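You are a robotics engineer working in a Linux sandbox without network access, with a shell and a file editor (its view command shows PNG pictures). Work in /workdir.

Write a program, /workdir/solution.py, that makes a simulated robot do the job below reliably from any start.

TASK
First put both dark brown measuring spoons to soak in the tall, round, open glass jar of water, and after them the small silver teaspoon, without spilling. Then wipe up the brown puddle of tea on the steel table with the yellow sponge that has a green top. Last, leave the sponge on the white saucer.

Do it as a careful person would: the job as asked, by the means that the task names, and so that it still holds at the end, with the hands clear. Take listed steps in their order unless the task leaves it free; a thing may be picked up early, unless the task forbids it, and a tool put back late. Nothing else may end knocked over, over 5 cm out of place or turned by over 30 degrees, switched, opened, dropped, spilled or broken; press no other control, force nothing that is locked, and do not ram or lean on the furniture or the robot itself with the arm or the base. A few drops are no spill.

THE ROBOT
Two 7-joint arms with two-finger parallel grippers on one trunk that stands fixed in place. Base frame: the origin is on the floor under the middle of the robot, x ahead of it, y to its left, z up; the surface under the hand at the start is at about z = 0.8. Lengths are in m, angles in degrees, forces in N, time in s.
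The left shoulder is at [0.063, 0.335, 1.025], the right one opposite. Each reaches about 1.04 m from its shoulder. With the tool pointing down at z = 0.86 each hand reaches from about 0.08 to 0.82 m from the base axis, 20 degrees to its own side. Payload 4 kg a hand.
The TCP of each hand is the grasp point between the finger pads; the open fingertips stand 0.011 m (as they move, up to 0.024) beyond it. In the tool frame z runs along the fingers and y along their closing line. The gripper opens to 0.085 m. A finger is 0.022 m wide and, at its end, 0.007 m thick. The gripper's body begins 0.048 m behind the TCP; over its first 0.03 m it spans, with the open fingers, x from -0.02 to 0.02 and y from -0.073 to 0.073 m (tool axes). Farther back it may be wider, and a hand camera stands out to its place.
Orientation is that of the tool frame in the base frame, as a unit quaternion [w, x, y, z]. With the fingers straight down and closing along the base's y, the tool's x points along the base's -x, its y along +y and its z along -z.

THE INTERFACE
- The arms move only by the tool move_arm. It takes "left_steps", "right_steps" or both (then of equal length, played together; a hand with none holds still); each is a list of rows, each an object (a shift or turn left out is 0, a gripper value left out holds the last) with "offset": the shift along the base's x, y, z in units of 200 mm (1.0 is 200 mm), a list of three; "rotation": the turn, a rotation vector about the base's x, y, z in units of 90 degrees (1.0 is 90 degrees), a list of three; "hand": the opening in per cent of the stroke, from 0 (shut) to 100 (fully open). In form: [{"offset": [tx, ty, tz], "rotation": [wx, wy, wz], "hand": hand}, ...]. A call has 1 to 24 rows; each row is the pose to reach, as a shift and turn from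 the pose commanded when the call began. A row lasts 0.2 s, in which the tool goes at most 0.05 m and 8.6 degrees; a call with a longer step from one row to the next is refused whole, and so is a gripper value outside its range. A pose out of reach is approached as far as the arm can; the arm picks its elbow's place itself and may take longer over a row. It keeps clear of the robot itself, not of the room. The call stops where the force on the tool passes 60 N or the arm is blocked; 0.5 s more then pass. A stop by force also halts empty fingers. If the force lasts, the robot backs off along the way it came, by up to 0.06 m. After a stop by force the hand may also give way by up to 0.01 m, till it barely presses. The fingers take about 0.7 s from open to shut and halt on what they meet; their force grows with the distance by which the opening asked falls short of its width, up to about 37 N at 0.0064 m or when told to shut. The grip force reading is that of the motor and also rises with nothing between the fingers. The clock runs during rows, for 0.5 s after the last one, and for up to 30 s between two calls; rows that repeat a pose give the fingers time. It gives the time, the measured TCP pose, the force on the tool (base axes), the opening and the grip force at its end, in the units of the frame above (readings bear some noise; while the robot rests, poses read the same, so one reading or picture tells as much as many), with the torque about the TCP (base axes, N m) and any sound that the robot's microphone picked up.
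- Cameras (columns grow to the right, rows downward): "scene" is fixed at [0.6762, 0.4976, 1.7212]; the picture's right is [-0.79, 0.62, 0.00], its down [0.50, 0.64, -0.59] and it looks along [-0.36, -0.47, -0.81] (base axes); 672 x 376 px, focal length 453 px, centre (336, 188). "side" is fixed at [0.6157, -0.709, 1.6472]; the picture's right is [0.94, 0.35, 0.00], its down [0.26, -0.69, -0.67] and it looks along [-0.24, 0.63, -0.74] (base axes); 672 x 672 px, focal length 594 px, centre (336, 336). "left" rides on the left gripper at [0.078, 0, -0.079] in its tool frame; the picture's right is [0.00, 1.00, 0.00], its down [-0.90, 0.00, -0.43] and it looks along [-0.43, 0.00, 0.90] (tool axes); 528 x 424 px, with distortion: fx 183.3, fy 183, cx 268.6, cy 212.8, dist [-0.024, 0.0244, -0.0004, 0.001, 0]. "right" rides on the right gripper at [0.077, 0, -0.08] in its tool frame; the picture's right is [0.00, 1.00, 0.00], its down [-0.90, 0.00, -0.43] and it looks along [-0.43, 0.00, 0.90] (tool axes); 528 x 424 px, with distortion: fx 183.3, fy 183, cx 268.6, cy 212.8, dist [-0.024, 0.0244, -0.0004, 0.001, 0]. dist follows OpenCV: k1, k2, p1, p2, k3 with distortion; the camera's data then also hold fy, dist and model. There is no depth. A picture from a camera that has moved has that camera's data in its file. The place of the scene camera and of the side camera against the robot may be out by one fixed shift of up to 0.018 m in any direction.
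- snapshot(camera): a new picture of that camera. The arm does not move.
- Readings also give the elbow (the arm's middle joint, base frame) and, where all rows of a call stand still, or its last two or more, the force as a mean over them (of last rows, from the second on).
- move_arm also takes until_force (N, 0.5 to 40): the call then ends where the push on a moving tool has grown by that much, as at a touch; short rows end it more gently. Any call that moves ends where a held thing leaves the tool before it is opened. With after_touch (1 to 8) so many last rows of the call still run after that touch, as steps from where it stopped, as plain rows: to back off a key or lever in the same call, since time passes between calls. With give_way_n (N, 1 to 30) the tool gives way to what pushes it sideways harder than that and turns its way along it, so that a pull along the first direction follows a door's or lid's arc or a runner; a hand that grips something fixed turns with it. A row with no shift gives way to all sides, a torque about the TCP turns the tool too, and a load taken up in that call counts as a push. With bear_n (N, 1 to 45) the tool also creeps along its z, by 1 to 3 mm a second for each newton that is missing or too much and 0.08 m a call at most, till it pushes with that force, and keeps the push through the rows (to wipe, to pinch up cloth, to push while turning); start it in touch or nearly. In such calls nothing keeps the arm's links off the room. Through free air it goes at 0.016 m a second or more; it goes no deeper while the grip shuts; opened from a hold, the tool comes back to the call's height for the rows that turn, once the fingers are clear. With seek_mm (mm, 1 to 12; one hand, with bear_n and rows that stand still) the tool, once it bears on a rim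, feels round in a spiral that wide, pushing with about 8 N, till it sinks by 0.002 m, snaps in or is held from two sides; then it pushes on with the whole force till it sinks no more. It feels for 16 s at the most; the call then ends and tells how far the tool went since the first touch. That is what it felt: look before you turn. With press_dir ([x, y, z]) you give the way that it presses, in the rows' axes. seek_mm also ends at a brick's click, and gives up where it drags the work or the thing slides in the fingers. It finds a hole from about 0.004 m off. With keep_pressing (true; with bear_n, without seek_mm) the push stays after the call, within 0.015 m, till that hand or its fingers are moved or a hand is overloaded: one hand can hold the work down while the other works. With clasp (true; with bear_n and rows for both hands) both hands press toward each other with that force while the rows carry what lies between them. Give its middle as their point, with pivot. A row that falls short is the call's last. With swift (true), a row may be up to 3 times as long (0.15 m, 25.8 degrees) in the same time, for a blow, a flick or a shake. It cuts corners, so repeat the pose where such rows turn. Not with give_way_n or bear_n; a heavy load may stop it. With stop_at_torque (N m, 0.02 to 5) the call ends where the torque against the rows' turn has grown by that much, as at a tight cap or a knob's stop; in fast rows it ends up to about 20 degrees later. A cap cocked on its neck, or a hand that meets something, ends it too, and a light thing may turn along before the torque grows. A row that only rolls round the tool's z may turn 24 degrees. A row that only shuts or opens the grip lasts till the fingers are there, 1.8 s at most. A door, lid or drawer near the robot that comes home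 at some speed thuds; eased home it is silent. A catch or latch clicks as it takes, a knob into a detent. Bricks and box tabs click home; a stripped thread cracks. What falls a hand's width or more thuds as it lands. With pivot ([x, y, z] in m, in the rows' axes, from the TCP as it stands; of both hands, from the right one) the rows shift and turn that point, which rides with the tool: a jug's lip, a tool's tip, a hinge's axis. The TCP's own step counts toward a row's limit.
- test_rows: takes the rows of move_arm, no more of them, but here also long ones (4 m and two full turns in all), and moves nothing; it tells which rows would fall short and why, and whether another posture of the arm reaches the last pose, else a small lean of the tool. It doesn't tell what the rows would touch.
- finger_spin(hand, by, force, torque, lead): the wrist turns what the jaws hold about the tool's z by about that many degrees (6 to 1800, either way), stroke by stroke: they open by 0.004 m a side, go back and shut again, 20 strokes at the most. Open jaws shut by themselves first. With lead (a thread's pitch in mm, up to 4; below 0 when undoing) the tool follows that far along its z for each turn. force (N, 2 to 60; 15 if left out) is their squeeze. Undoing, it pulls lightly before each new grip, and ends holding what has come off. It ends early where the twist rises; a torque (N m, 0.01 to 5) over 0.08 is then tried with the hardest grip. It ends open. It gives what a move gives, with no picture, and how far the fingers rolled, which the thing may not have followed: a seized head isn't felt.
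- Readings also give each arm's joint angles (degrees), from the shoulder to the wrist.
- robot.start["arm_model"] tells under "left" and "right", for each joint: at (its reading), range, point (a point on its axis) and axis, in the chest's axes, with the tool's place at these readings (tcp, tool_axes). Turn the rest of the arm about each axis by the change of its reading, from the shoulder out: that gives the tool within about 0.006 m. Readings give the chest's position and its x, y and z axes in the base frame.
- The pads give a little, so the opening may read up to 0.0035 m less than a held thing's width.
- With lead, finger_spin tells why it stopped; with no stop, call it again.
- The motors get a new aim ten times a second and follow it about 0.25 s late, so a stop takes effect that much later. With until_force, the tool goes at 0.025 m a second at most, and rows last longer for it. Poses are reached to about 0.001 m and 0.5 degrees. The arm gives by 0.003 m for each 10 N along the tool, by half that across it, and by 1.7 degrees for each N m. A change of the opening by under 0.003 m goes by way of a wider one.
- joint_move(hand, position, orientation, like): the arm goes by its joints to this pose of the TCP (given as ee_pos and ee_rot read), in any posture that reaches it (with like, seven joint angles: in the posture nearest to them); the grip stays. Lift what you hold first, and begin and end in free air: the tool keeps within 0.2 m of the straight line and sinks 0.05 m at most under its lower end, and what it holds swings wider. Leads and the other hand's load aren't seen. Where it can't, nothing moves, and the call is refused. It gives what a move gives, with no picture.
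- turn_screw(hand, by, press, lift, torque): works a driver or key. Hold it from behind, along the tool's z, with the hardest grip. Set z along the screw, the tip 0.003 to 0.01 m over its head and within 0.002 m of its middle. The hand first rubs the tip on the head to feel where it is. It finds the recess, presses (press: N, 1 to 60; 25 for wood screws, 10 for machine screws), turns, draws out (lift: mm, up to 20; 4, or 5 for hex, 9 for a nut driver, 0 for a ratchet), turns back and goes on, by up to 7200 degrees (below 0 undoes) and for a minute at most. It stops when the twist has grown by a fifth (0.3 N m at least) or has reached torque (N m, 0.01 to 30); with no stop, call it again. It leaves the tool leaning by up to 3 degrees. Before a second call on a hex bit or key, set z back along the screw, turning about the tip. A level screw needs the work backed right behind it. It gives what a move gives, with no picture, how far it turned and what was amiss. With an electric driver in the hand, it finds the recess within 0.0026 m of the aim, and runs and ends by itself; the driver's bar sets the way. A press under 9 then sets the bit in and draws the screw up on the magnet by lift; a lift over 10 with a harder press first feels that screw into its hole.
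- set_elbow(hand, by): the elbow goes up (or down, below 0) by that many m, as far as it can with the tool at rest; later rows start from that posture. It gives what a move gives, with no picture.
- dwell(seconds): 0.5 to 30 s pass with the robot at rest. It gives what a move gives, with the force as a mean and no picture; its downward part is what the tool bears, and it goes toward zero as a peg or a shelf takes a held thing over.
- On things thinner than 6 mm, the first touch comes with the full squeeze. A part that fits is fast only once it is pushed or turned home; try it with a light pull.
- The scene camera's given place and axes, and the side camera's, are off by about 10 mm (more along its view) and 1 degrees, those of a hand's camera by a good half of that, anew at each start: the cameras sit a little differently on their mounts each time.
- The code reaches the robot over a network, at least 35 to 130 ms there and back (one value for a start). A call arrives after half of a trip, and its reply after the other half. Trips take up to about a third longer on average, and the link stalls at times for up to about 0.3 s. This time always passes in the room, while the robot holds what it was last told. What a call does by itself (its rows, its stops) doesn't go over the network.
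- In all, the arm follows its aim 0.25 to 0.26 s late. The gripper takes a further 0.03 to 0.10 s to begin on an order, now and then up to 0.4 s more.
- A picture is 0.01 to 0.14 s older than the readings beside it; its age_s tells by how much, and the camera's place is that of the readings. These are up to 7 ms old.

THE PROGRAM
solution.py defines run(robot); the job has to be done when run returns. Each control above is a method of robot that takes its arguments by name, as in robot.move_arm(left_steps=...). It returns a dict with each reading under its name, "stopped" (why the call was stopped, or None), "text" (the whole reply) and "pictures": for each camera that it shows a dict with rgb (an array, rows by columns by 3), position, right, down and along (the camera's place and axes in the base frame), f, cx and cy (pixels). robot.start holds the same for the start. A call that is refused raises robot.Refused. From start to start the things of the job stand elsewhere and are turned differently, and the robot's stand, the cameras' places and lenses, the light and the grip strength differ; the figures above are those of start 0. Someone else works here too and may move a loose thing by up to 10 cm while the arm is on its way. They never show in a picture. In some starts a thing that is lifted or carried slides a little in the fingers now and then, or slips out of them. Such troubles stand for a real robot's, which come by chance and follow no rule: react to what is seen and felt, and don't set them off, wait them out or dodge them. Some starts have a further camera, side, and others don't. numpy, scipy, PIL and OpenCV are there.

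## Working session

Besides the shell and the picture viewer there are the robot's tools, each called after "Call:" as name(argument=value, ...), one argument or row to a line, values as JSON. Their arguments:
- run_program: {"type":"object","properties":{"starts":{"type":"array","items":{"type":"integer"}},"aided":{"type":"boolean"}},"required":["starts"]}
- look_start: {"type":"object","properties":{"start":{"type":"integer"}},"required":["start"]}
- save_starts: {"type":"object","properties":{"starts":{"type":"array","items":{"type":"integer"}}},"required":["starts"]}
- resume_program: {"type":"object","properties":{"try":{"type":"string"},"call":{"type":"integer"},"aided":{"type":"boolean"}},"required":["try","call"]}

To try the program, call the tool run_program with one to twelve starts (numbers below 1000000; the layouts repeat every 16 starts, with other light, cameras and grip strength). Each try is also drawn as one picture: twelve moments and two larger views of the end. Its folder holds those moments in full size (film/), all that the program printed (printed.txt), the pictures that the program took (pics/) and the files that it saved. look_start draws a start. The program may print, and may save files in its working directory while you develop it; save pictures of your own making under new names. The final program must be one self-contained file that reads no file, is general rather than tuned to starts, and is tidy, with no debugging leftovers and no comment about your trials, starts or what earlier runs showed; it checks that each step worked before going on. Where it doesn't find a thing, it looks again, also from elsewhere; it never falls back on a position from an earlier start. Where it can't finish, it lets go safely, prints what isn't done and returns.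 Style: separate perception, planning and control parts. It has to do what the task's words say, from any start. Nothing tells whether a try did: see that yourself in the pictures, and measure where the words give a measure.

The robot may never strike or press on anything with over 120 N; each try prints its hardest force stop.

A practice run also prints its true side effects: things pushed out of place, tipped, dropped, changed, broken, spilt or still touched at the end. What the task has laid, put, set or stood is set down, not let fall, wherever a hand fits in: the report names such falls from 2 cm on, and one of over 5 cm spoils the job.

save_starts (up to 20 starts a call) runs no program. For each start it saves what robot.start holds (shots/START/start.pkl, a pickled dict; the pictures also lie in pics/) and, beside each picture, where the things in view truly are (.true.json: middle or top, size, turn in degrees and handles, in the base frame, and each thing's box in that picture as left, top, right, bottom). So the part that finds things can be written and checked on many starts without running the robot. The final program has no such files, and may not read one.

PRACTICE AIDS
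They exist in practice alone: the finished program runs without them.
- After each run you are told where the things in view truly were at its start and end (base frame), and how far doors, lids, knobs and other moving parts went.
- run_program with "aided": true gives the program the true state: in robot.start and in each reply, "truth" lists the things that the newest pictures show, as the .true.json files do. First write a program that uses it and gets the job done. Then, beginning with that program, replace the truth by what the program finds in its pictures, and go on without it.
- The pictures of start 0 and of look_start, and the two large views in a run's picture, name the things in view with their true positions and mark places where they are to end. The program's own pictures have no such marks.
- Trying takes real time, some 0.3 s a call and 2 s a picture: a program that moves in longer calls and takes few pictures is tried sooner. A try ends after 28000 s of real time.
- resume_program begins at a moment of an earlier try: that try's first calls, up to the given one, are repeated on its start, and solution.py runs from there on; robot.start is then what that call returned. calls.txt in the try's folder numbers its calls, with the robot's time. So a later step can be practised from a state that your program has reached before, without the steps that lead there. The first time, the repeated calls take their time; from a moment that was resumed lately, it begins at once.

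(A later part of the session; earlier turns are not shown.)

```bash
cd /workdir && cat src/c_see.py | head -300
```

```text
# ======================================================================================
# Perception: pictures and outlines
# ======================================================================================

CELL = 0.0025


@dataclass(frozen=True)
class Cue:
    """What marks a thing's edge: a mix of log colours that is lower inside it or, with no mix, any contrast.

    Edges steeper than faint (per pixel) all count much alike.
    """
    mix: tuple
    faint: float
    blur: float = 0.8

    def edges(self, light):
        """The gradient, and the field that weights() is tested against."""
        channel = cv2.GaussianBlur(light @ np.float32(self.mix or (1 / 3,) * 3), (0, 0), self.blur)
        gradient = np.dstack([cv2.Sobel(channel, cv2.CV_32F, *order, scale=1 / 8) for order in ((1, 0), (0, 1))])
        if self.mix:
            return gradient, gradient / np.sqrt((gradient**2).sum(2, keepdims=True) + self.faint**2)
        levels = np.clip(gradient * 1000 + 128.5, 0, 255).astype(np.uint8)
        shading = np.dstack([cv2.medianBlur(levels[..., axis].copy(), 15) for axis in (0, 1)])
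        gx, gy = np.moveaxis(gradient - (np.float32(shading) - 128) / 1000, 2, 0)
        grain = cv2.GaussianBlur(np.dstack([gx * gx - gy * gy, 2 * gx * gy, gx * gx + gy * gy]), (0, 0), 0.6)
        return gradient, grain / (grain[..., 2:] + self.faint**2)

    def weights(self, normals):
        """Where the normal is zero, any contrast counts against the thing."""
        x, y = normals[..., 0], normals[..., 1]
        return normals if self.mix else np.stack([x * x - y * y, 2 * x * y, x * x + y * y - 1], -1)


DARK = Cue((1 / 3, 1 / 3, 1 / 3), 0.06)
WATER_BLUE = Cue((1, -0.5, -0.5), 0.008, blur=1.2)
GREEN = Cue((1, -1, 0), 0.04)
CONTRAST = Cue((), 0.012)
SILVER = Cue((), 0.02)


def sample(image, pixels):
    flat = pixels.reshape(-1, 2).T[::-1]
    channels = np.moveaxis(np.atleast_3d(image), 2, 0)
    values = [ndimage.map_coordinates(channel, flat, order=1, mode="nearest") for channel in channels]
    return np.stack(values, -1).reshape(*pixels.shape[:-1], len(values))


class View:
    """A picture of a hand camera; mount is the camera's place and rotation vector in the tool frame."""

    def __init__(self, picture, tool_pose, mount):
        self.picture = picture
        self.light = np.log(picture["rgb"].astype(np.float32) + 12)
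        self.edges = functools.cache(lambda cue, light=self.light: cue.edges(light))
        self.focal = np.array([picture["f"], picture.get("fy", picture["f"])])
        self.centre = np.array([picture["cx"], picture["cy"]])
        self.distortion = picture.get("dist", np.zeros(5))
        self.last_free_row = picture["cy"] + 0.1 * picture["f"]
        self.place(tool_pose, mount)

    def place(self, tool_pose, mount):
        self.tool_pose, self.mount = tool_pose, mount
        axes = tool_axes(tool_pose)
        self.position = tool_pose[:3] + axes @ mount[:3]
        self.axes = axes @ Rotation.from_rotvec(mount[3:]).as_matrix()
        return self

    def with_mount(self, mount):
        return copy.copy(self).place(self.tool_pose, mount)

    def in_tool_frame(self):
        """The same view for things fixed to the tool, which may lie between the fingers."""
        return self.down_to(1.1).place(np.array([0, 0, 0, 0, 180, 0]), self.mount)

    def down_to(self, slope):
        """The same view, used only as far as this below the picture's centre (in focal lengths)."""
        view = copy.copy(self)
        view.last_free_row = self.centre[1] + slope * self.focal[1]
        return view

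    def project(self, points):
        """Pixels of the points; those behind the camera land far outside the picture."""
        x, y, depth = np.moveaxis((points - self.position) @ self.axes, -1, 0)
        x, y = (np.where(depth > 0.01, np.clip(v / np.maximum(depth, 0.01), -3, 3), 3) for v in (x, y))
        k1, k2, p1, p2, k3 = self.distortion
        r2 = np.minimum(x * x + y * y, 4)
        gain = 1 + r2 * (k1 + r2 * (k2 + r2 * k3))
        bent = [x * gain + 2 * p1 * x * y + p2 * (r2 + 2 * x * x), y * gain + p1 * (r2 + 2 * y * y) + 2 * p2 * x * y]
        return np.stack(bent, -1) * self.focal + self.centre

    def shows(self, pixels):
        """True for pixels inside the picture and above the fingers."""
        return (pixels > 2).all(-1) & (pixels[..., 0] < self.light.shape[1] - 3) & (pixels[..., 1] < self.last_free_row)

    def from_above(self, grid, z):
        """The picture laid flat on a level plane, and the part of that which it shows."""
        pixels = self.project(np.dstack([grid, np.full(grid.shape[:2], z)])).astype(np.float32)
        return cv2.remap(self.light, pixels, None, cv2.INTER_LINEAR, borderMode=cv2.BORDER_REPLICATE), self.shows(pixels)


def ground_grid(low, high):
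    """The (x, y) of each cell of a map; x grows with the column and y with the row."""
    return np.dstack(np.meshgrid(np.arange(low[0], high[0], CELL), np.arange(low[1], high[1], CELL)))


def grid_round(middle, reach):
    return ground_grid(middle[:2] - reach, middle[:2] + reach)


@dataclass
class Outline:
    """Points on a thing's edges, with the edges' directions (anticlockwise as seen).

    part numbers the pieces that are judged apart.
    """
    points: np.ndarray
    tangents: np.ndarray
    part: np.ndarray
    cue: Cue

    @classmethod
    def of(cls, curves, cue, parts=None):
        """From a list of polylines."""
        steps = np.vstack([np.diff(curve, axis=0) for curve in curves])
        return cls(np.vstack([(curve[1:] + curve[:-1]) / 2 for curve in curves]),
                   steps / np.linalg.norm(steps, axis=1, keepdims=True),
                   np.repeat(parts or range(len(curves)), [len(curve) - 1 for curve in curves]), cue)

    def moved(self, axes, origin):
        """Several axes and origins give a stack of outlines, which are scored all at once."""
        axes = np.swapaxes(axes, -1, -2)
        return replace(self, points=self.points @ axes + origin[..., None, :], tangents=self.tangents @ axes)

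    def only(self, chosen):
        return Outline(self.points[chosen], self.tangents[chosen], self.part[chosen], self.cue)

    def with_margin(self, width):
        """The same, with points round it that have to be free of edges."""
        points = self.points + width * self.tangents[:, [1, 0, 2]] * [1, -1, 0]
        clear = np.flatnonzero([distance(point, self.points).min() > 0.9 * width for point in points])[::2]
        return Outline(np.vstack([self.points, points[clear]]), np.vstack([self.tangents, 0 * points[clear]]),
                       np.append(self.part, self.part[clear]), self.cue)

    def at(self, place):
        """Lying at (x, y, angle)."""
        place = np.asarray(place, float)
        return self.moved(turn(2, place[..., 2]), place * [1, 1, 0])

    def projected(self, view):
        """Its pixels, and its outward normals there."""
        pixels = view.project(self.points)
        along = view.project(self.points + 0.001 * self.tangents) - pixels
        return pixels, along[..., ::-1] * [-1, 1] / (np.linalg.norm(along, axis=-1, keepdims=True) + 1e-9)

    def support(self, view):
        """How well each point lies on an edge of the picture (1 at best), and whether it is in view."""
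        pixels, normals = self.projected(view)
        shown = view.shows(pixels)
        return (sample(view.edges(self.cue)[1], pixels) * self.cue.weights(normals)).sum(-1) * shown, shown

    def score(self, views):
        return sum(self.support(view)[0].mean(-1) for view in views)

    def visible_score(self, view, least_share):
        """The mean support of what is in view, for an outline of which a part is hidden."""
        support, shown = self.support(view)
        return support.sum() / max(shown.sum(), least_share * len(shown))

    def part_scores(self, views):
        """The mean support of each part; low for a part of which little is in view."""
        support, shown = np.sum([self.support(view) for view in views], axis=0)
        return np.bincount(self.part, support) / np.maximum(np.bincount(self.part, shown), 0.7 * np.bincount(self.part))

    def nearest_edges(self, view, reach):
        """The strongest edge within reach (pixels) of each point: its pixel, and its normal or zero if there is none."""
        pixels, normals = self.projected(view)
        steps = np.arange(-reach, reach + 0.1, 0.2)
        rise = (sample(view.edges(self.cue)[0], pixels[:, None] + steps[:, None] * normals[:, None]) * normals[:, None]).sum(-1)
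        rise = rise if self.cue.mix else np.abs(rise)
        peak = np.maximum(rise - 0.7 * rise.max(1, keepdims=True), 0) + 1e-9
        found = view.shows(pixels) & (rise.max(1) > np.maximum(rise[:, [0, -1]].max(1), self.cue.faint / 2))
        return pixels + (peak @ steps / peak.sum(1))[:, None] * normals, normals * found[:, None]


def ellipse(middle, half_length, half_width, count, first=0, last=360):
    flat = heading(np.linspace(first, last, count + 1)) * [half_length, half_width]
    return np.column_stack([flat, np.zeros(count + 1)]) + middle


def search(views, outline, grid, angles, count, allowed=True):
    """The likeliest places (x, y, angle) of an outline on a map."""
    parts = [outline.part == part for part in np.unique(outline.part)]
    reach = int(np.linalg.norm(outline.points[:, :2], axis=1).max() / CELL) + 2
    shape = [fft.next_fast_len(size + reach, real=True) for size in grid.shape[:2]]
    spectra = []
    for part in parts:
        flat = [view.from_above(grid, outline.points[part, 2].mean()) for view in views]
        total = sum(outline.cue.edges(light)[1] * (shown & allowed)[..., None] for light, shown in flat)
        total = total / np.sqrt(np.maximum(sum(shown for _, shown in flat), 1))[..., None]
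        spectra.append(fft.rfft2(np.moveaxis(np.float32(total), 2, 0), shape))
    best, best_angle = np.full(grid.shape[:2], -np.inf), np.zeros(grid.shape[:2])
    for angle in angles:
        turned = outline.at((0, 0, angle))
        weights = outline.cue.weights(turned.tangents[:, 1::-1] * [1, -1])
        columns, rows = -np.round(turned.points[:, :2] / CELL).astype(int).T
        kernels = np.zeros((len(parts), weights.shape[1], *shape), np.float32)
        for kernel, part in zip(kernels, parts):
            np.add.at(kernel, (slice(None), rows[part], columns[part]), weights[part].T / part.sum())
        matches = fft.irfft2((fft.rfft2(kernels) * spectra).sum(1), shape)[:, :grid.shape[0], :grid.shape[1]]
        score = matches.mean(0) + matches.min(0)
        best_angle[score > best] = angle
        best = np.maximum(best, score)
    peaks = np.argwhere(best == ndimage.maximum_filter(best, 9))
    peaks = peaks[np.argsort(-best[tuple(peaks.T)])[:count]]
    return [np.array([*grid[row, column], best_angle[row, column]]) for row, column in peaks]


def climb(score, start, steps):
    """The nearest maximum of a score; steps gives the size of each value's first changes."""
    start, steps = np.asarray(start, float), np.asarray(steps, float)
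    simplex = np.vstack([np.zeros(len(steps)), np.eye(len(steps))])
    result = optimize.minimize(lambda change: -score(start + change * steps), simplex[0], method="Nelder-Mead",
                               options={"initial_simplex": simplex, "xatol": 0.03, "fatol": 1e-3})
    return start + result.x * steps


def fit_to_edges(model, start, spread, reaches):
    """The values that lay a model on the pictures' edges; model(values) lists (view, outline, weight)."""
    def misfit(change, values, edges):
        values = values + change * spread
        offsets = [weight * ((view.project(outline.points) - pixels) * normals).sum(1)
                   for (view, outline, weight), (pixels, normals) in zip(model(values), edges)]
        return np.concatenate([*offsets, (values - start) / spread])

    values = start
    for reach in reaches:
        edges = [outline.nearest_edges(view, reach) for view, outline, _ in model(values)]
        fit = optimize.least_squares(misfit, np.zeros(len(start)), loss="soft_l1", args=(values, edges), max_nfev=8)
        values = values + fit.x * spread
    return values


def refine(views, outline, place, reach=0.004):
    """The best place (x, y, angle) near a rough one."""
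    steps = np.arange(-reach, reach + 1e-6, 0.002)
    places = place + np.array(list(itertools.product(steps, steps, (-5, -2.5, 0, 2.5, 5))))
    start = places[outline.at(places).score(views).argmax()]
    return climb(lambda place: outline.at(place).score(views), start, [0.001, 0.001, 1])


def locate(views, outline, grid, least, angles=(0,), count=1, allowed=True, likely=()):
    """(quality, place) of up to count places where each part of the outline scores well enough, best first."""
    rough = [*likely, *search(views, outline, grid, angles, count + 2, allowed)]
    places = [refine(views, outline, place) for place in rough]
    found = []
    for quality, place in sorted(((outline.at(place).part_scores(views).min(), place) for place in places),
                                 key=lambda entry: -entry[0]):
        if quality >= least and all(distance(place, other) > 0.015 for _, other in found):
            found.append((quality, place))
    return found[:count]


# ======================================================================================
# Perception: the cameras' mounts
# ======================================================================================

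def pad_outline():
    """The edges of the wide open finger pads that a hand's own camera sees, in the tool frame."""
    near, far, tip, root = 0.0125, -0.0105, 0.0107, -0.0281
    face, bevel, back = 0.04285, 0.0434, 0.0487
    lines = np.array([[(near, bevel, root + 0.002), (near, bevel, tip - 0.003)],
                      [(near - 0.003, bevel, tip), (far + 0.003, face, tip)],
                      [(far, face, tip - 0.003), (far, face, root + 0.003)],
                      [(near, back, tip - 0.013), (near, back, root + 0.002)],
                      [(near, back - 0.001, root), (near, bevel + 0.001, root)]])
    lines = np.vstack([lines, lines[:, ::-1] * [1, -1, 1]])
    return Outline.of([np.linspace(a, b, 5 + int(np.linalg.norm(b - a) / 0.002)) for a, b in lines], DARK)


def stated_mount(picture, tool_pose):
    axes = tool_axes(tool_pose)
    turned = np.array([picture[name] for name in ("right", "down", "along")]) @ axes
    return np.concatenate([(picture["position"] - tool_pose[:3]) @ axes, Rotation.from_matrix(turned.T).as_rotvec()])


class Calibration:
    """Finds how a hand camera really sits, from views taken with the fingers wide open."""

    def __init__(self, views):
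        """The fingers, which stay put while all else blurs in the pictures' mean, give the camera's shift."""
        mean = {**views[0].picture, "rgb": np.mean([view.picture["rgb"] for view in views], 0)}
        self.views, self.pads = views, pad_outline()
        self.fingers = View(mean, views[0].tool_pose, views[0].mount).in_tool_frame()
        roughly = replace(self.pads, cue=replace(DARK, blur=2.5))
        shifts = itertools.product(*(np.arange(-reach, reach, 0.003) for reach in (0.021, 0.018, 0.027)))
        self.mount = max((self.fingers.mount + [*shift, 0, 0, 0] for shift in shifts),
```

```bash
cd /workdir && cat src/c_see.py | tail -n +301
```

```text
                         key=lambda mount: roughly.score([self.fingers.with_mount(mount)]))
        self.refine([], tilt_spread=0.0005)

    def refine(self, things, tilt_spread=0.009):
        """Things on the table, as (outline, place), give its tilt: all views must show them at one place."""
        def model(values):
            mount, places = values[:6], values[6:].reshape(-1, 3)
            views = [view.with_mount(mount) for view in self.views]
            outlines = [outline.at(place) for (outline, _), place in zip(things, places)]
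            return [(self.fingers.with_mount(mount), self.pads, 3.0), *itertools.product(views, outlines, [1.0])]

        start = np.concatenate([self.mount, *(place for _, place in things)])
        spread = np.array([0.01] * 3 + [tilt_spread] * 3 + [0.02, 0.02, 10] * len(things))
        self.mount = fit_to_edges(model, start, spread, (5, 3.5, 2.5, 2))[:6]


# ======================================================================================
# Perception: the things
# ======================================================================================

def spoon_outline(kind):
    """The spoon's middle is over the origin and its bowl lies along x."""
    along = np.arange(0, kind.handle[-1][0], 0.003)
    right = np.column_stack([along, -kind.width(along) / 2, TABLE_Z + kind.height(along)])
    left = (right * [1, -1, 1])[::-1]
    bowl = [ellipse([kind.bowl_at, 0, TABLE_Z + kind.bowl_height], kind.bowl_length / 2, kind.bowl_width / 2, 18, *arc)
            for arc in ((-160, 0), (0, 160))]
    outline = Outline.of([right, left, np.linspace(left[-1], right[0], 7), *bowl], DARK if kind.dark else SILVER,
                         [0, 0, 0, 1, 2])
    return outline.at((-kind.length / 2, 0, 0))


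def side_outline(kind):
    """The same spoon as it looks from its side."""
    along = np.arange(0, kind.handle[-1][0], 0.003)
    faces = [np.column_stack([along, 0 * along, TABLE_Z + kind.height(along) + off]) for off in (-0.0007, 0.0007)]
    middle = np.array([kind.bowl_at, 0, TABLE_Z + kind.bowl_height])
    back = middle + ellipse(0, kind.bowl_length / 2, kind.bowl_depth, 20, 195, 345)[:, [0, 2, 1]]
    rim = middle + np.outer(np.linspace(0.5, -0.5, 21), [kind.bowl_length, 0, 0])
    return Outline.of([*faces, back, rim], SILVER).at((-kind.length / 2, 0, 0))


def circle_outline(radius, z, cue):
    return Outline.of([ellipse([0, 0, z], radius, radius, 40, first, first + 180) for first in (0, 180)], cue)


def sponge_outline(bottom_z):
    corners = np.array([[x * SPONGE_LENGTH / 2, y * SPONGE_WIDTH / 2, bottom_z + SPONGE_HEIGHT]
                        for x, y in ((-1, -1), (1, -1), (1, 1), (-1, 1), (-1, -1))])
    return Outline.of([np.linspace(a, b, 21)[2:-2] for a, b in itertools.pairwise(corners)], GREEN, [0, 1, 0, 1])


SPOON_OUTLINES = {kind: spoon_outline(kind) for kind in (MEASURING_SPOON, FACE_DOWN_SPOON, TEASPOON)}
LYING_OUTLINES = {**SPOON_OUTLINES, TEASPOON: SPOON_OUTLINES[TEASPOON].with_margin(0.012)}
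WATER_OUTLINE = circle_outline(0.0473, WATER_Z, WATER_BLUE)
SAUCER_OUTLINE = circle_outline(SAUCER_RADIUS, TABLE_Z + SAUCER_HEIGHT, CONTRAST)
SPONGE_OUTLINES = {bottom_z: sponge_outline(bottom_z) for bottom_z in (TABLE_Z, SAUCER_BED_Z)}
TABLE_GRID = ground_grid((0.15, -0.68), (0.95, 0.68))
ALL_ANGLES = np.arange(0, 360, 5)


def find_landmarks(views):
    """The plainest things on the table, as (outline, place); they show up even through roughly known cameras."""
    wanted = ((SPOON_OUTLINES[MEASURING_SPOON], ALL_ANGLES, 2), (SAUCER_OUTLINE, (0,), 1))
    return [(outline, place) for outline, angles, count in wanted
            for _, place in locate(views, outline, TABLE_GRID, 0.4, angles, count)]


def find_jar(views, grid, last_place):
    """The glass hardly shows, but the water's surface does; less of it will do where the jar was last seen."""
    rated = [(quality + 0.18 * (last_place is not None and distance(place, last_place) < 0.01), place[:2])
             for quality, place in locate(views, WATER_OUTLINE, grid, 0.2, count=2)]
    return best_of(entry for entry in rated if entry[0] > 0.43)


def find_saucer(views, grid):
    return next((place[:2] for _, place in locate(views, SAUCER_OUTLINE, grid, 0.6)), None)


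def find_sponge(views, grid, saucer):
    """The sponge, on the table or on the saucer."""
    def at_likely_height(sponge):
        return sponge.raised == (saucer is not None and distance(sponge.middle, saucer) < SAUCER_RADIUS + 0.015)

    found = [(quality, Sponge(place[:2], place[2], bottom_z)) for bottom_z, outline in SPONGE_OUTLINES.items()
             for quality, place in locate(views, outline, grid, 0.4, np.arange(0, 180, 9))]
    return best_of((quality + at_likely_height(sponge), sponge) for quality, sponge in found)


def sponge_in_fingers(view):
    """True if the sponge's green top runs evenly through the fingers."""
    view = view.in_tool_frame()
    along = 0.002 * np.arange(-35, 36)
    light = sample(view.light, view.project(np.outer(along, [1, 0, 0]) + [0, 0, 0.002]))
    stretches, _ = ndimage.label(light[:, 1] - light[:, 0] > 0.15)
    green = along[(stretches == stretches[35]) & (stretches > 0)]
    return len(green) > 30 and abs(green.mean()) < 0.016


def sureness(views, spoon):
    """1 or more for a true spoon, which unlike a gleam or an edge off the table shows at one place in two views."""
    outline = LYING_OUTLINES[spoon.kind].at(spoon.place)
    best, second, *_ = sorted((outline.part_scores([view]).min() for view in views), reverse=True) + [0]
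    return (best + 2 * second) / (1.35 if spoon.kind.dark else 0.6)


def possible_spoons(views, kind, grid, count, scene):
    """(sureness, spoon) for what may be spoons of a kind on the table, the surest first; count are looked for."""
    allowed = np.ones(grid.shape[:2], bool)
    for thing, a, b, radius, _ in scene.blocks():
        if thing.kind.dark and not kind.dark if isinstance(thing, Spoon) else thing is not scene.saucer:
            allowed &= segment_distance(grid, a, b) > radius + 0.004
    found = []
    for way in WAYS_TO_LIE[kind]:
        if sum(sure > 1.7 for sure, _ in found) < count:
            likely = [spoon.place for spoon in scene.spoons + scene.guesses if spoon.kind is way]
            places = locate(views, LYING_OUTLINES[way], grid, 0.05, ALL_ANGLES, count + 2, allowed, likely)
            spoons = [Spoon(way, place[:2], place[2]) for _, place in places]
            found += [(sureness(views, spoon), spoon) for spoon in spoons]
    apart = []
    for sure, spoon in sorted(found, key=lambda entry: -entry[0]):
        if sure > 0.4 and not any(spoon.lies_like(other) for _, other in apart):
            apart.append((sure, spoon))
    return apart


def find_spoons(views, kind, grid, count, scene):
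    return [spoon for sure, spoon in possible_spoons(views, kind, grid, count, scene)[:count] if sure >= 1]


def still_there(view, outline, place, reach):
    """True if a thing, of which a part may be hidden, lies within reach of where it was seen."""
    place_now = refine([view], outline, place, reach)
    return outline.at(place_now).visible_score(view, 0.3) > 0.45 and distance(place_now, place) < 1.5 * reach


def fit_hold(view, hold):
    """(quality, hold) for the slide and the pivot that fit the view best.

    A spoon pivots the more readily the longer its lever is, and hardly at all with its handle flat between the pads.
    """
    kind = hold.kind
    lever = kind.bowl_at - kind.grip_at
    loose, twist = 0.5 if hold.on_its_side else 500 * lever**2, np.degrees(0.002 / lever)
    whole = side_outline(kind) if hold.on_its_side else SPOON_OUTLINES[kind]
    beyond_fingers = whole.only(whole.points[:, 0] + kind.length / 2 > kind.grip_at + 0.014)

    def outline(slip):
        slipped = hold.slipped(*slip)
        return beyond_fingers.moved(slipped.axes, slipped.origin)

    def match(slip):
        return outline(slip).visible_score(view, 0.4) - abs(slip[0]) / loose / 40 - abs(slip[1]) * 4

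    trials = itertools.product(np.arange(-40, 31, 2.0), np.arange(-0.018, 0.013, 0.002), [0], [-twist, 0, twist], [0])
    slip = fit_to_edges(lambda slip: [(view, outline(slip), 2.0)], np.array(max(trials, key=match)),
                        np.array([loose, 0.005, 0.0005, twist, 0.0005]), (4, 3, 2))
    return outline(slip).visible_score(view, 0.4), hold.slipped(*slip)


def find_hold(view, hold, opening):
    """The spoon as it now sits in the fingers; None if it isn't seen. A narrow opening tells that it has rolled over."""
    guesses = [hold.rolled(-1), hold.rolled(1)] if opening < THICKEST_HANDLE and not hold.on_its_side else [hold]
    fits = [fit_hold(view.in_tool_frame(), guess) for guess in guesses]
    return best_of(fit for fit in fits if fit[0] > 0.37)


def darkness(view):
    """For each pixel, from 0 to 1, how much darker it is than its surroundings."""
    grey = view.picture["rgb"].mean(2).astype(np.uint8)
    return np.clip((np.log(cv2.medianBlur(grey, 61) + 12.0) - view.light.mean(2)) / 0.2, 0, 1).astype(np.float32)


def possible_stands():
    """All ways (bowl, end) in which a measuring spoon may stand in the jar, from the jar's axis."""
    def disc(radius, step):
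        points = np.array(list(itertools.product(np.arange(-radius, radius + 1e-6, step), repeat=2)))
        return points[np.linalg.norm(points, axis=1) <= radius]

    floor = JAR_FLOOR_Z + MEASURING_SPOON.bowl_length / 2 - 0.003
    bowls = np.array([[*spot, z] for spot in disc(0.036, 0.004) for z in (floor, floor + 0.022, floor + 0.044)])
    ends = disc(0.072, 0.004)
    bowls, ends = np.repeat(bowls, len(ends), 0), np.tile(ends, (len(bowls), 1))
    rise = np.sqrt(MEASURING_SPOON.bowl_at**2 - distance(bowls, ends) ** 2)
    return np.stack([bowls, np.column_stack([ends, bowls[:, 2] + rise])], 1)


def standing_spheres(standing):
    """Centres and radii of balls that together make up the measuring spoons in the jar."""
    kind = MEASURING_SPOON
    along = np.append(np.arange(0.006, kind.handle[-1][0], 0.006), kind.bowl_at)
    radii = np.append(kind.width(along[:-1]) / 2, kind.bowl_width / 2)
    centres = [end + np.outer(along / kind.bowl_at, bowl - end) for bowl, end in standing]
    return np.reshape(centres, (-1, 3)), np.tile(radii, len(standing))


def silhouette(view, stand):
    """The pixels that a standing measuring spoon covers, at half the picture's size."""
    centres, radii = standing_spheres([stand])
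    sizes = radii * view.focal[0] / ((centres - view.position) @ view.axes[:, 2])
    mask = np.zeros(view.light.shape[:2], np.uint8)
    for x, y, size in np.round(16 * np.column_stack([view.project(centres), sizes])).astype(int).tolist():
        cv2.circle(mask, (x, y), size, 1, -1, shift=4)
    return mask[::2, ::2] > 0


def find_standing(views, jar):
    """The one or two measuring spoons in the jar whose silhouettes best explain what is dark in the views."""
    darks, stands, axis = [darkness(view) for view in views], possible_stands(), np.append(jar, 0)
    for share, (view, dark) in itertools.product(np.linspace(0, 0.9, 10), zip(views, darks)):
        points = axis + stands[:, 0] + share * (stands[:, 1] - stands[:, 0])
        stands = stands[sample(cv2.dilate(dark, np.ones((3, 3))), view.project(points))[:, 0] > 0.6]
    if not len(stands):
        return []
    stands = np.random.default_rng(0).permutation(stands)[:1500]
    pixels = [np.flatnonzero([silhouette(view, axis + stand) for view in views]) for stand in stands]
    used = np.unique(np.concatenate(pixels))
    covered = np.float32([np.isin(used, own) for own in pixels])
    worth = np.array(darks)[:, ::2, ::2].ravel()[used] - 0.4
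    shared = (covered * worth) @ covered.T
    alone = shared.diagonal()
    together = (alone[:, None] + alone - shared) * (np.linalg.norm(stands[:, None, 0] - stands[:, 0], axis=2) > 0.022)
    if together.max() > 1.08 * alone.max() > 0:
        return [stands[index] for index in np.unravel_index(together.argmax(), together.shape)]
    return [stands[alone.argmax()]] if alone.max() > 50 else []


def tea_patches(views, grid, least_tint):
    """The patches of the table that are tinted like tea, each as its cells' (x, y), the largest first.

    A tint has to show in most of the views that cover it, which leaves out what the steel mirrors.
    """
    tints = []
    for view in views:
        light, shown = view.from_above(grid, TABLE_Z)
        tint = -np.diff(cv2.GaussianBlur(light, (0, 0), 0.8), axis=2)
        tints.append(np.where(shown[..., None], tint - (np.median(tint[shown], 0) if shown.any() else 0), np.inf))
    covering = np.isfinite(tints).sum(0)
    middle = np.take_along_axis(np.sort(tints, 0), np.maximum(covering - 1, 0)[None] // 2, 0)[0]
    red, yellow = np.moveaxis(np.where(covering > 1, middle, 0), 2, 0)
    labels, count = ndimage.label((yellow > least_tint) & (red > 0) & (red < yellow))
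    return sorted((grid[labels == label] for label in range(1, count + 1)), key=len, reverse=True)


def find_puddle(views, sponge):
    patches = [patch for patch in tea_patches(views, TABLE_GRID, 0.11)
               if len(patch) * CELL**2 > 0.001 and (sponge is None or distance(patch.mean(0), sponge.middle) > 0.065)]
    return next(iter(patches), None)


def find_tea_left(views, puddle):
    """The cells in and round the puddle's place that still show tea."""
    patches = tea_patches(views, grid_round(puddle.mean(0), 0.15), 0.07)
    return np.vstack([np.zeros((0, 2))] + [patch for patch in patches if len(patch) >= 3
                                           and distance(patch.mean(0), puddle).min() < 0.04])
```

```bash
cd /workdir && cat src/d_plan.py
```

```text
# ======================================================================================
# Planning
# ======================================================================================

CLUTTER_HEIGHT, BACK_CLUTTER_HEIGHT = 0.105, 0.28
HIGH_CRUISE, LOW_CRUISE = TABLE_Z + 0.23, TABLE_Z + 0.08
EDGE_MARGIN, BOUNCE = 0.075, 0.45
FINGER_WIDTH = 0.022
TOP_GRASP_RATING = 3
SPONGE_SQUEEZE = 0.047


def fingertip_z(opening):
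    """How far the fingertips stand beyond the TCP."""
    return float(np.interp(opening, [0, 0.02, 0.03, 0.05, 0.07, 0.085], [0.024, 0.0237, 0.0232, 0.021, 0.0165, 0.011]))


def cross_section(x_low, x_high, y_half, z, spacing=0.012):
    """Points round a rectangular cross-section of the hand."""
    xs = np.linspace(x_low, x_high, 2 + int((x_high - x_low) / spacing))
    ys = np.linspace(-y_half, y_half, 2 + int(2 * y_half / spacing))
    return [(x, y, z) for x in xs for y in ys if x in (x_low, x_high) or abs(y) == y_half]


def hand_points(opening):
    """Points on the skin of the hand and the wrist, in the tool frame."""
    tip, half = fingertip_z(opening), opening / 2
    points = []
    for back in np.linspace(0, 0.0375, 7):
        points += cross_section(-0.011, 0.011, half + 0.0075, tip - back, 0.03)
    for back, depth, width in ((0.042, 0.0135, half + 0.02), (0.046, 0.0135, half + 0.028), (0.051, 0.0135, half + 0.031),
                               (0.056, 0.019, half + 0.035), (0.066, 0.019, 0.044 + 0.4 * opening),
                               (0.077, 0.019, 0.054 + 0.3 * opening), (0.088, 0.02, 0.063 + 0.2 * opening)):
        points += cross_section(-depth, depth, width, tip - back)
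    points += cross_section(-0.02, 0.02, 0.07, -0.075) + cross_section(-0.038, 0.038, 0.04, -0.075, 0.02)
    for z in (-0.087, -0.105, -0.125):
        points += cross_section(-0.057, 0.102, 0.025, z, 0.02) + cross_section(-0.03, 0.03, 0.045, z, 0.02)
    for z in (-0.14, -0.175):
        points += cross_section(-0.04, 0.083, 0.05, z, 0.025)
    for z in np.arange(-0.2, -0.37, -0.04):
        points += [(*(0.047 * heading(angle)), z) for angle in range(0, 360, 45)]
    return np.array(points)


def block_distance(sideways, above):
    """Distance from an upright block, given those from its side and from its top."""
    return np.hypot(np.maximum(sideways, 0), np.maximum(above, 0)) + np.minimum(np.maximum(sideways, above), 0)


class Space:
    """The room that one hand may move in. load has points on what it holds; handled things are no obstacles."""

    def __init__(self, scene, side, other_arm, load, handled):
        self.scene, self.side, self.other_arm, self.load, self.handled = scene, side, other_arm, load, handled
        self.blocks = [block[1:] for block in scene.blocks() if all(block[0] is not thing for thing in handled)]
        self.blocks += [(np.zeros(2), np.zeros(2), 0.04, 2.0)]
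        self.blocks += [(shoulder(s)[:2], shoulder(s)[:2], 0.06, 1.1) for s in MIRROR]
        ground = np.array(scene.open_ground + [np.array([x, y]) for x in (-0.3, 0.2) for y in (-0.45, 0.45)])
        self.ground_edges, self.back_x = ConvexHull(ground).equations, ground[:, 0].max()

    def handling(self, thing):
        return Space(self.scene, self.side, self.other_arm, self.load, (*self.handled, thing))

    def gaps_to_things(self, points):
        gaps = [block_distance(segment_distance(points[..., :2], a, b) - radius, points[..., 2] - top).min()
                for a, b, radius, top in self.blocks]
        return gaps + [segment_distance(points, a, b).min() - 0.1 for a, b in itertools.pairwise(self.other_arm)]

    def gap_to_things(self, points):
        return min(self.gaps_to_things(points))

    def gap_to_clutter(self, points):
        inside = -(points[..., :2] @ self.ground_edges[:, :2].T + self.ground_edges[:, 2]).max(-1)
        height = points[..., 2] - TABLE_Z
        return min(block_distance(inside, height - CLUTTER_HEIGHT).min(),
                   block_distance(self.back_x + 0.05 - points[..., 0], height - BACK_CLUTTER_HEIGHT).min())

    def gaps(self, poses, body):
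        """The least gap to each thing, to the clutter and to the table."""
        points = placed(poses, body)
        return np.array([*self.gaps_to_things(points), self.gap_to_clutter(points), points[..., 2].min() - TABLE_Z])

    def overhang(self, poses):
        """How far a held thing gets toward the table's front edge, over which it may bounce if it slips."""
        if self.load is None:
            return 0
        x, _, z = placed(poses, self.load.mean(0)[None])[:, 0].T
        return max(self.scene.front_x + EDGE_MARGIN + (BOUNCE * (z - TABLE_Z) - x).max(), 0)

    def route(self, start, goal, body, cruise):
        """Waypoints from start to goal that keep clear and within the joints' ranges, or None."""
        if joint_margin(self.side, goal) < -2:
            return None
        own_overhang = self.overhang([start, goal])
        least_margin = min(0.0, joint_margin(self.side, start) - 2, joint_margin(self.side, goal) - 2)
        least_gaps = np.minimum(0.025, np.minimum(self.gaps(start, body), self.gaps(goal, body)) - 0.003)

        def free(*waypoints):
            path = sample_path(waypoints)
            return (joint_margin(self.side, path) >= least_margin and self.overhang(path) <= own_overhang + 0.08
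                    and all((self.gaps(poses, body) >= least_gaps).all() for poses in (path[::4], path)))

        def risk(waypoints):
            return round((self.overhang(sample_path([start, *waypoints])) - own_overhang) / 0.02)

        plain = sorted(plain_routes(start, goal, cruise), key=risk)
        return next((waypoints for waypoints in plain if free(start, *waypoints)), None) or winding_route(start, goal, free)


def plain_routes(start, goal, cruise):
    """Straight there, or up, across and down: first at the cruising height, then at others."""
    if distance(start, goal) < 0.15 or min(start[2], goal[2]) >= cruise:
        yield [goal]
    heights = [TABLE_Z + height for height in (0.08, 0.14, 0.23, 0.28, 0.33)]
    for height in sorted(heights, key=lambda height: abs(height - cruise) + (height < cruise)):
        up, over = at_height(start, max(height, start[2])), at_height(goal, max(height, goal[2]))
        for first in (shifted(up, *(share * (goal - start)[:2])) for share in (0.3, 0, 0.6)):
            yield [first, over, goal]
            for shift, yaw, tilt in ((0.4, 1, 0), (0.4, 0.5, 0), (0.4, 0.5, 1), (0.4, 0, 1), (1, 1, 0)):
                yield [first, first + (over - first) * [shift, shift, tilt, yaw, tilt, tilt], over, goal]


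def winding_route(start, goal, free):
    """Grows a tree of free moves from each end till the two meet; None if they don't."""
    def apart(a, b):
        return path_lengths([a, b], 0.1, 40)[-1]

    def nearest(tree, pose):
        return min(tree, key=lambda branch: apart(branch[-1], pose))

    random, trees = np.random.default_rng(0), ([[start]], [[goal]])
    for grown, spread in zip(itertools.cycle((0, 1)), np.linspace(0.12, 0.4, 900)):
        aim = start + (goal - start) * random.random(6) + random.normal(size=6) * [spread, spread, spread / 2, 30, 12, 0]
        branch = nearest(trees[grown], aim)
        branch = [*branch, branch[-1] + (aim - branch[-1]) / max(apart(branch[-1], aim), 1)]
        if free(*branch[-2:]):
            trees[grown].append(branch)
            other = nearest(trees[1 - grown], branch[-1])
            if free(branch[-1], other[-1]):
                return straightened(other + branch[::-1] if grown else branch + other[::-1], free)
    return None


def straightened(poses, free):
    """The waypoints after the first pose, without those that can be cut off."""
    last = next(i for i in range(len(poses) - 1, 0, -1) if i == 1 or free(poses[0], poses[i]))
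    return [poses[last]] + (straightened(poses[last:], free) if last < len(poses) - 1 else [])


def height_to_get_clear(pose, body, jar):
    """How far a hand has to go straight up before it may travel: off the table, and right out of the jar."""
    points = placed(pose, body)[0]
    in_jar = [] if jar is None else points[distance(points, jar) < JAR_RADIUS, 2]
    return max([0.04 * (pose[2] < HANDLES_TOP_Z + 0.1), *(HANDLES_TOP_Z + 0.03 - z for z in in_jar)])


def all_yaws(side):
    return -MIRROR[side] * np.arange(-30, 391, 15)


def yaw_turns(side, yaw):
    """The unwrapped values of a yaw that this arm's wrist may take."""
    first = yaw % 360 - 360 * (side == "right")
    return [value for value in (first - 360, first, first + 360) if -90 < -MIRROR[side] * value < 450]


def way_to_look(space, start, body, cruise, targets, spots, liked_yaw=None, lowest=-0.55):
    """The way to a pose with the camera at one of the spots (best first) and the targets in clear view.

    lowest tells how far toward the fingers the view is free, as a slope against the tool's z.
    """
    yaws, pitches = np.meshgrid(all_yaws(space.side), [0, -12, 12, -25, 25, -38, 38, 50])
    poses = np.zeros((yaws.size, 6))
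    poses[:, 3], poses[:, 4] = yaws.ravel(), pitches.ravel()
    axes = tool_axes(poses)
    turning = np.abs(poses[:, 3] - (start[3] if liked_yaw is None else liked_yaw)) / 90 + np.abs(poses[:, 4]) / 30
    options = []
    for rank, spot in enumerate(spots):
        x, y, z = np.moveaxis((np.asarray(targets) - spot) @ axes, -1, 0)
        in_view = ((x < 0.36 * z) & (x > lowest * z) & (np.abs(y) < 0.9 * z)).all(1)
        poses[:, :3] = spot - axes @ CAMERA_IN_TOOL
        margins = joint_margins(space.side, poses)
        costs = rank / 2 + turning + np.maximum(15 - margins, 0) / 8
        options += [(costs[i], poses[i].copy()) for i in np.flatnonzero(in_view & (margins > 2))]
    options.sort(key=lambda option: option[0])
    free = (pose for _, pose in options if space.gaps(pose, body).min() > 0.025)
    return next(filter(None, (space.route(start, pose, body, cruise) for pose in itertools.islice(free, 5))), None)


def spots_over(middle, heights, direction):
    return [np.array([*(middle[:2] + shift * heading(direction)), TABLE_Z + height])
            for shifts in ((0, 0.03, -0.03, 0.07, -0.07), (-0.11, -0.15)) for height in heights for shift in shifts]


def spots_beside_jar(jar, dip_yaw):
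    """Places from which the right camera sees the water past the left hand."""
    sides = bearing(shoulder("right")[:2] - jar) + np.array([40, 15, 65, -10, -35, 85])
    sides = sorted(sides, key=lambda side: -min(abs(wrap(side - dip_yaw - 180)), 70))
    return [np.array([*(jar + reach * heading(side)), z])
            for side in sides for reach, z in ((0.2, 1.2), (0.26, 1.22), (0.33, 1.25))]


@dataclass
class Grasp:
    """The pose at which the fingers shut, and their opening on the way down."""
    pose: np.ndarray
    opening: float

    def above(self, height):
        return shifted(self.pose, dz=height)

    def moved(self, shift):
        return Grasp(shifted(self.pose, *shift), self.opening)


def rate_grasp(space, grasp):
    """Up to TOP_GRASP_RATING; None if the hand can't get down there."""
    descent = np.array([grasp.above(height) for height in (0.06, 0.03, 0.0)])
    margin = joint_margin(space.side, descent)
    if margin < -2:
        return None
    points = placed(descent, hand_points(grasp.opening))
    to_things, to_clutter = space.gap_to_things(points), space.gap_to_clutter(points)
    if to_things < 0.003:
        return None
    return min(margin, 10) / 10 + min(to_things, 0.02) / 0.01 + min(to_clutter, 0) / 0.015


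def best_grasp(space, options, usable=lambda grasp: True):
    """The best usable one of (grasp, penalty) pairs, or None."""
    best, best_rating = None, -np.inf
    for grasp, penalty in sorted(options, key=lambda option: option[1]):
        if TOP_GRASP_RATING - penalty <= best_rating:
            break
        rating = rate_grasp(space, grasp)
        if rating is not None and rating - penalty > best_rating and usable(grasp):
            best, best_rating = grasp, rating - penalty
    return best


def both_ways(*sizes):
    return [0] + [sign * size for size in sizes for sign in (-1, 1)]


def tip_lift(pitch, roll, opening):
    """How far the middle between the fingertips lies above their lowest corner."""
    return np.abs(np.sin(np.radians([pitch, roll]))) @ [FINGER_WIDTH / 2, opening / 2 + 0.0075]


def tips_grasp(tips, opening, yaw, pitch, roll):
    """The grasp that has the lowest corner of the fingertips as high as the given point, and their middle over it."""
    middle = tips + [0, 0, tip_lift(pitch, roll, opening)]
    return Grasp(pose_placing([0, 0, fingertip_z(opening)], middle, yaw, pitch, roll), opening)


def handle_grasps(space, spoon, places, turns, pitches):
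    """(grasp, penalty) pairs with the fingers on both edges of the handle and their tips on the table."""
    over_table = [along for along in places if spoon.point(along)[0] > space.scene.front_x]
    for along, turned, pitch, roll in itertools.product(over_table, turns, pitches, both_ways(8, 16)):
        skew = abs(wrap(turned, 180))
        opening = spoon.kind.width(along) + 0.017 + FINGER_WIDTH * np.tan(np.radians(skew))
        if tip_lift(pitch if skew else 0, roll, opening) < spoon.kind.height(along) - 0.0015:
            for yaw in yaw_turns(space.side, spoon.angle + turned):
                yield tips_grasp(spoon.point(along), opening, yaw, pitch, roll), skew / 12 + abs(pitch) / 5 + abs(roll) / 3


def bowl_hooks(space, spoon):
    """(grasp, penalty) pairs with the shut fingertips in the hollow of the bowl, if that faces up."""
    if spoon.kind.bowl_depth > 0:
        for yaw, pitch, roll in itertools.product(all_yaws(space.side), both_ways(15, 30), both_ways(15, 30)):
            yield (tips_grasp(spoon.point(spoon.kind.bowl_at, 0.005), 0.0, yaw, pitch, roll),
                   abs(wrap(yaw - spoon.angle, 180)) / 90 + abs(pitch) / 10 + abs(roll) / 10)


def spoon_grasp(space, spoon):
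    """The grasp for a dip, with the bowl under the camera; skewed or slanted where the hand doesn't fit otherwise."""
    def room_to_turn(grasp):
        turned = placed(grasp.pose, Hold.taken(spoon, grasp.pose).points())
        return abs(wrap(grasp.pose[3] - spoon.angle, 180)) < 1 or space.gap_to_things(turned) > 0

    turns = [180 + skew for skew in both_ways(12, 24, 40)]
    return best_grasp(space, handle_grasps(space, spoon, [spoon.kind.grip_at], turns, both_ways(10, 20)), room_to_turn)


def shifts_into_the_open(space, spoon):
    """Shifts along the table that free a spoon without pushing anything else, the best first."""
    points, rated = spoon.points(), []
    least_gaps = np.minimum(space.gaps_to_things(points), 0.002) - 0.004
    for reach, direction in itertools.product((0.04, 0.06, 0.09, 0.13), range(0, 360, 20)):
        shift = reach * heading(direction)
        way = points + np.linspace([0, 0, 0], [*shift, 0], 12)[:, None]
        room = min(space.gap_to_things(way[-1]), 0.06)
        stays_on_table = way[-1, :, 0].min() > space.scene.front_x
        if room > 0.005 and stays_on_table and (space.gaps_to_things(way) >= least_gaps).all():
            rated.append((room + 2 * min(space.gap_to_clutter(way[-1]), 0) - reach / 8, shift))
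    return [shift for _, shift in sorted(rated, key=lambda entry: -entry[0])]


def plan_drag(space, spoon):
    """For a spoon that lies too near something: a grasp, and the shift by which it drags the spoon free; or None."""
    places = np.linspace(spoon.kind.handle[-2][0] - 0.01, 0.015, 5)
    options = [*bowl_hooks(space, spoon), *handle_grasps(space, spoon, places, (0, 180), both_ways(15, 30, 45))]
    options = [(grasp, penalty) for grasp, penalty in options if rate_grasp(space, grasp) is not None]
    for shift in shifts_into_the_open(space, spoon)[:20]:
        def can_follow(grasp):
            return all(rate_grasp(space, grasp.moved(share * shift)) is not None for share in (1, 0.75, 0.5, 0.25))

        if (grasp := best_grasp(space, options, can_follow)) and spoon_grasp(space, spoon.moved(shift)):
            return grasp, shift
    return None


@dataclass
class Dip:
    """A spoon is lowered straight down to the release pose, where its bowl is over spot (from the jar's axis)."""
    release: np.ndarray
    spot: np.ndarray
    bowl_z: float

    def with_bowl_at(self, z):
        return shifted(self.release, dz=z - self.bowl_z)

    @property
    def over(self):
        return self.with_bowl_at(HANDLES_TOP_Z + 0.035)


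def release_opening(hold):
    return hold.kind.width(hold.kind.grip_at) + 0.01


def dip_options(hold, hand):
    """Poses at yaw 0 that stand the spoon on the floor of a jar at the origin.

    With each go the height by which the hand has to stop short, and a rating.
    """
    steps = np.arange(-0.036, 0.037, 0.004)
    floor = JAR_FLOOR_Z + hold.kind.bowl_length / 2 - 0.002
    poses = np.array([pose_placing(hold.bowl, [x, y, floor], 0, hold.angle - lean, roll)
                      for x, y, lean, roll in itertools.product(steps, steps, (3, 8, 14, 20), (-8, 0, 8))])
    spoon = placed(poses, hold.points())
    from_wall = JAR_INNER_RADIUS - np.where(spoon[..., 2] < JAR_RIM_Z + 0.005, distance(spoon, (0, 0)), 0).max(1)
    poses, from_wall = poses[from_wall > 0.003], from_wall[from_wall > 0.003]
    points = placed(poses, hand)
    from_rim = np.maximum(np.abs(distance(points, (0, 0)) - (JAR_RADIUS + JAR_INNER_RADIUS) / 2) - 0.0015, 0)
    needed = JAR_RIM_Z + np.sqrt(np.maximum(0.006**2 - from_rim**2, 0)) - points[..., 2]
    lifts = np.where(from_rim < 0.006, needed, 0).max(1).clip(0)
    lean = hold.angle - poses[:, 4]
    ratings = 700 * np.minimum(from_wall, 0.007) - 200 * lifts + lean / 8 - np.abs(poses[:, 5]) / 8
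    fit = lifts + floor < JAR_RIM_Z - 0.015
    return poses[fit], lifts[fit], ratings[fit]


def clearance_from(standing):
    """A function that gives, for sets of points that come straight down, the least gap to the spoons in the jar."""
    low, step, gaps = np.array([-0.1, -0.1, TABLE_Z]), 0.002, np.ones((101, 101, 116), np.float32)
    for centre, radius in zip(*standing_spheres(standing)):
        x, y, z = (np.float32(cells * step + offset) for cells, offset in zip(np.indices(gaps.shape, sparse=True), low - centre))
        gaps = np.minimum(gaps, np.sqrt(x * x + y * y + np.maximum(z, 0) ** 2) - np.float32(radius))

    def least_gap(points):
        cells = np.moveaxis(np.round((points - low) / step).astype(int), -1, 0)
        return gaps.ravel()[np.ravel_multi_index(cells, gaps.shape, mode="clip")].min(-1)

    return least_gap


def plan_dip(space, hold, liked_yaw=None, blocked=()):
    """The dip that keeps best clear of the jar, of the spoons in it and of the spots found blocked; or None.

    The spoon needs a free way right to the jar's floor, and its handle should not cross the others.
    """
    jar, standing, body = space.scene.jar, space.scene.standing, hand_points(release_opening(hold))
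    poses, lifts, ratings = dip_options(hold, body)
    if not len(poses):
        return None
    spoon, handle = placed(poses, hold.points()), placed(poses, np.linspace(hold.end, hold.bowl, 12)[:7]) * [1, 1, 0]
    poses[:, 2] += lifts
    hand, bowls = placed(poses, body[body[:, 2] > -0.09]), placed(poses, hold.bowl[None])[:, 0]
    gap = clearance_from(standing)
    liked_yaw, pull = (280, 1 / 60) if liked_yaw is None else (liked_yaw, 1 / 12)
    rated = []
    for yaw in np.arange(180, 381, 10):
        about = turn(2, yaw)
        turned = np.column_stack([poses[:, :3] @ about.T + [*jar, 0], poses[:, 3] + yaw, poses[:, 4:]])
        raised = turned + np.outer(HANDLES_TOP_Z + 0.035 - bowls[:, 2], np.eye(6)[2])
        margins = np.minimum(joint_margins(space.side, turned), joint_margins(space.side, raised))
        if margins.max() < 1:
            continue
        spots = (bowls @ about.T)[:, :2]
        total = (ratings + np.minimum(margins, 12) / 4 - pull * abs(yaw - liked_yaw)
                 + 1000 * np.minimum(gap(spoon @ about.T), 0.007) + 1500 * np.minimum(gap(hand @ about.T), 0.006)
                 + 250 * np.minimum(gap(handle @ about.T), 0.02)
                 - sum(600 * np.maximum(0.033 - distance(spots, bowl), 0) for bowl, _ in standing)
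                 - sum(600 * np.maximum(0.025 - distance(spots, spot), 0) for spot in blocked))
        best = np.argmax(np.where(margins >= 1, total, -np.inf))
        dip = Dip(turned[best], spots[best], bowls[best, 2])
        points = placed(dip.release, body)
        if joint_margin(space.side, sample_path([dip.over, dip.release])) > 0 and space.gap_to_things(points) > 0.01:
            rated.append((total[best] + 500 * min(space.gap_to_clutter(points) - 0.01, 0), dip))
    return best_of(rated)


def sponge_pose(middle, yaw, pitch, roll=0, bottom_z=TABLE_Z):
    """The fingertips end a little above the sponge's underside."""
    tips = [*middle, bottom_z + 0.007 + 0.7 * tip_lift(pitch, roll, SPONGE_SQUEEZE)]
    return pose_placing([0, 0, fingertip_z(SPONGE_SQUEEZE)], tips, yaw, pitch, roll)


def sponge_grasp(space, sponge, tea):
    """Across the sponge's width, at a slant that also lets it get at the tea and onto the saucer."""
    @functools.cache
    def share_wiped(pitch):
        if space.scene.saucer is not None and saucer_grasp(space.handling(space.scene.saucer), 0, pitch) is None:
            return 0
        strokes = None if tea is None else wiping_strokes(space, tea, 0, pitch)
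        return 1 if tea is None else 0 if strokes is None else share_swept(strokes, tea)

    bottom_z = SAUCER_BED_Z + 0.005 if sponge.raised else TABLE_Z
    options = [(Grasp(sponge_pose(sponge.middle, yaw, pitch, roll, bottom_z), FULL_OPENING),
                abs(skew) / 12 + abs(pitch) / 6 + abs(roll) / 4)
               for flip, skew, pitch, roll in itertools.product((0, 180), both_ways(18), both_ways(12, 24), both_ways(8, 16))
               for yaw in yaw_turns(space.side, sponge.angle + flip + skew)]
    grasps = (best_grasp(space, options, lambda grasp: share_wiped(grasp.pose[4]) > least) for least in (0.96, 0.85, 0))
    return next(filter(None, grasps), None)


def sponge_points():
    """The outline of the held sponge, in the tool frame."""
    return np.array(cross_section(-SPONGE_LENGTH / 2, SPONGE_LENGTH / 2, SPONGE_WIDTH / 2, 0.026, 0.02))


def share_swept(poses, tea):
    """How much of the tea, and of the thin film round it, comes under the sponge."""
    wet = tea[::1 + len(tea) // 100, None] + 0.015 * heading(np.arange(0, 360, 45))
    middles = placed(poses, sponge_points().mean(0)[None])[:, 0, :2]
    apart = np.abs((wet[..., None, :] - middles) @ turn(2, poses[0, 3])[:2, :2])
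    return (apart < [SPONGE_LENGTH / 2, SPONGE_SQUEEZE / 2]).all(-1).any(-1).mean()


def pushed_clear(space, poses, body):
    """The poses, each shifted sideways as far as it takes to get past the things."""
    poses = poses.copy()
    for a, b, radius, top in 3 * space.blocks:
        points = placed(poses, body)
        gaps = block_distance(segment_distance(points[..., :2], a, b) - radius, points[..., 2] - top).min(1)
        poses[:, :2] += np.maximum(0.009 - gaps, 0)[:, None] * heading(bearing(poses[:, :2] - (a + b) / 2))
    return poses


def wiping_strokes(space, tea, start_yaw, pitch):
    """A path that takes the sponge, broadside on, over as much of the tea as it can and back; or None."""
    body = np.vstack([hand_points(SPONGE_WIDTH), sponge_points()])
    rated = []
    for yaw in all_yaws(space.side):
        along, across = tea @ heading(yaw), tea @ heading(yaw + 90)
        low, high = along.min() + 0.027, along.max() - 0.027
        lanes = np.linspace(low, high, 2 + int((high - low) / 0.055)) if high > low else [(low + high) / 2]
        ends = np.array([across.min() - 0.02, across.max() + 0.02])
        straight = sample_path([sponge_pose(lane * heading(yaw) + end * heading(yaw + 90), yaw, pitch)
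                                for i, lane in enumerate(lanes) for end in ends[::(-1) ** i]], 0.015)
        if joint_margins(space.side, straight).max() < 0:
            continue
        stroke = pushed_clear(space, straight, body)
        path = sample_path([shifted(stroke[0], dz=0.05), *stroke])
        margin, points, share = joint_margin(space.side, path), placed(path, body), share_swept(stroke, tea)
        gap = min(space.gap_to_things(points), 0.025 + 0.3 * space.gap_to_clutter(points))
        if margin > 0 and gap > 0.006 and share > 0:
            rating = 150 * share + 200 * min(gap, 0.025) + min(margin, 15) / 5 - abs(yaw - start_yaw) / 120
            rated.append((rating, np.vstack([stroke, stroke[-2::-1]])))
    return best_of(rated)


def saucer_grasp(space, start_yaw, pitch):
    """The pose at which the held sponge lies in the middle of the saucer."""
    return best_grasp(space, [(Grasp(sponge_pose(space.scene.saucer, yaw, pitch, 0, SAUCER_BED_Z), FULL_OPENING),
                               abs(yaw - start_yaw) / 180) for yaw in all_yaws(space.side)])
```

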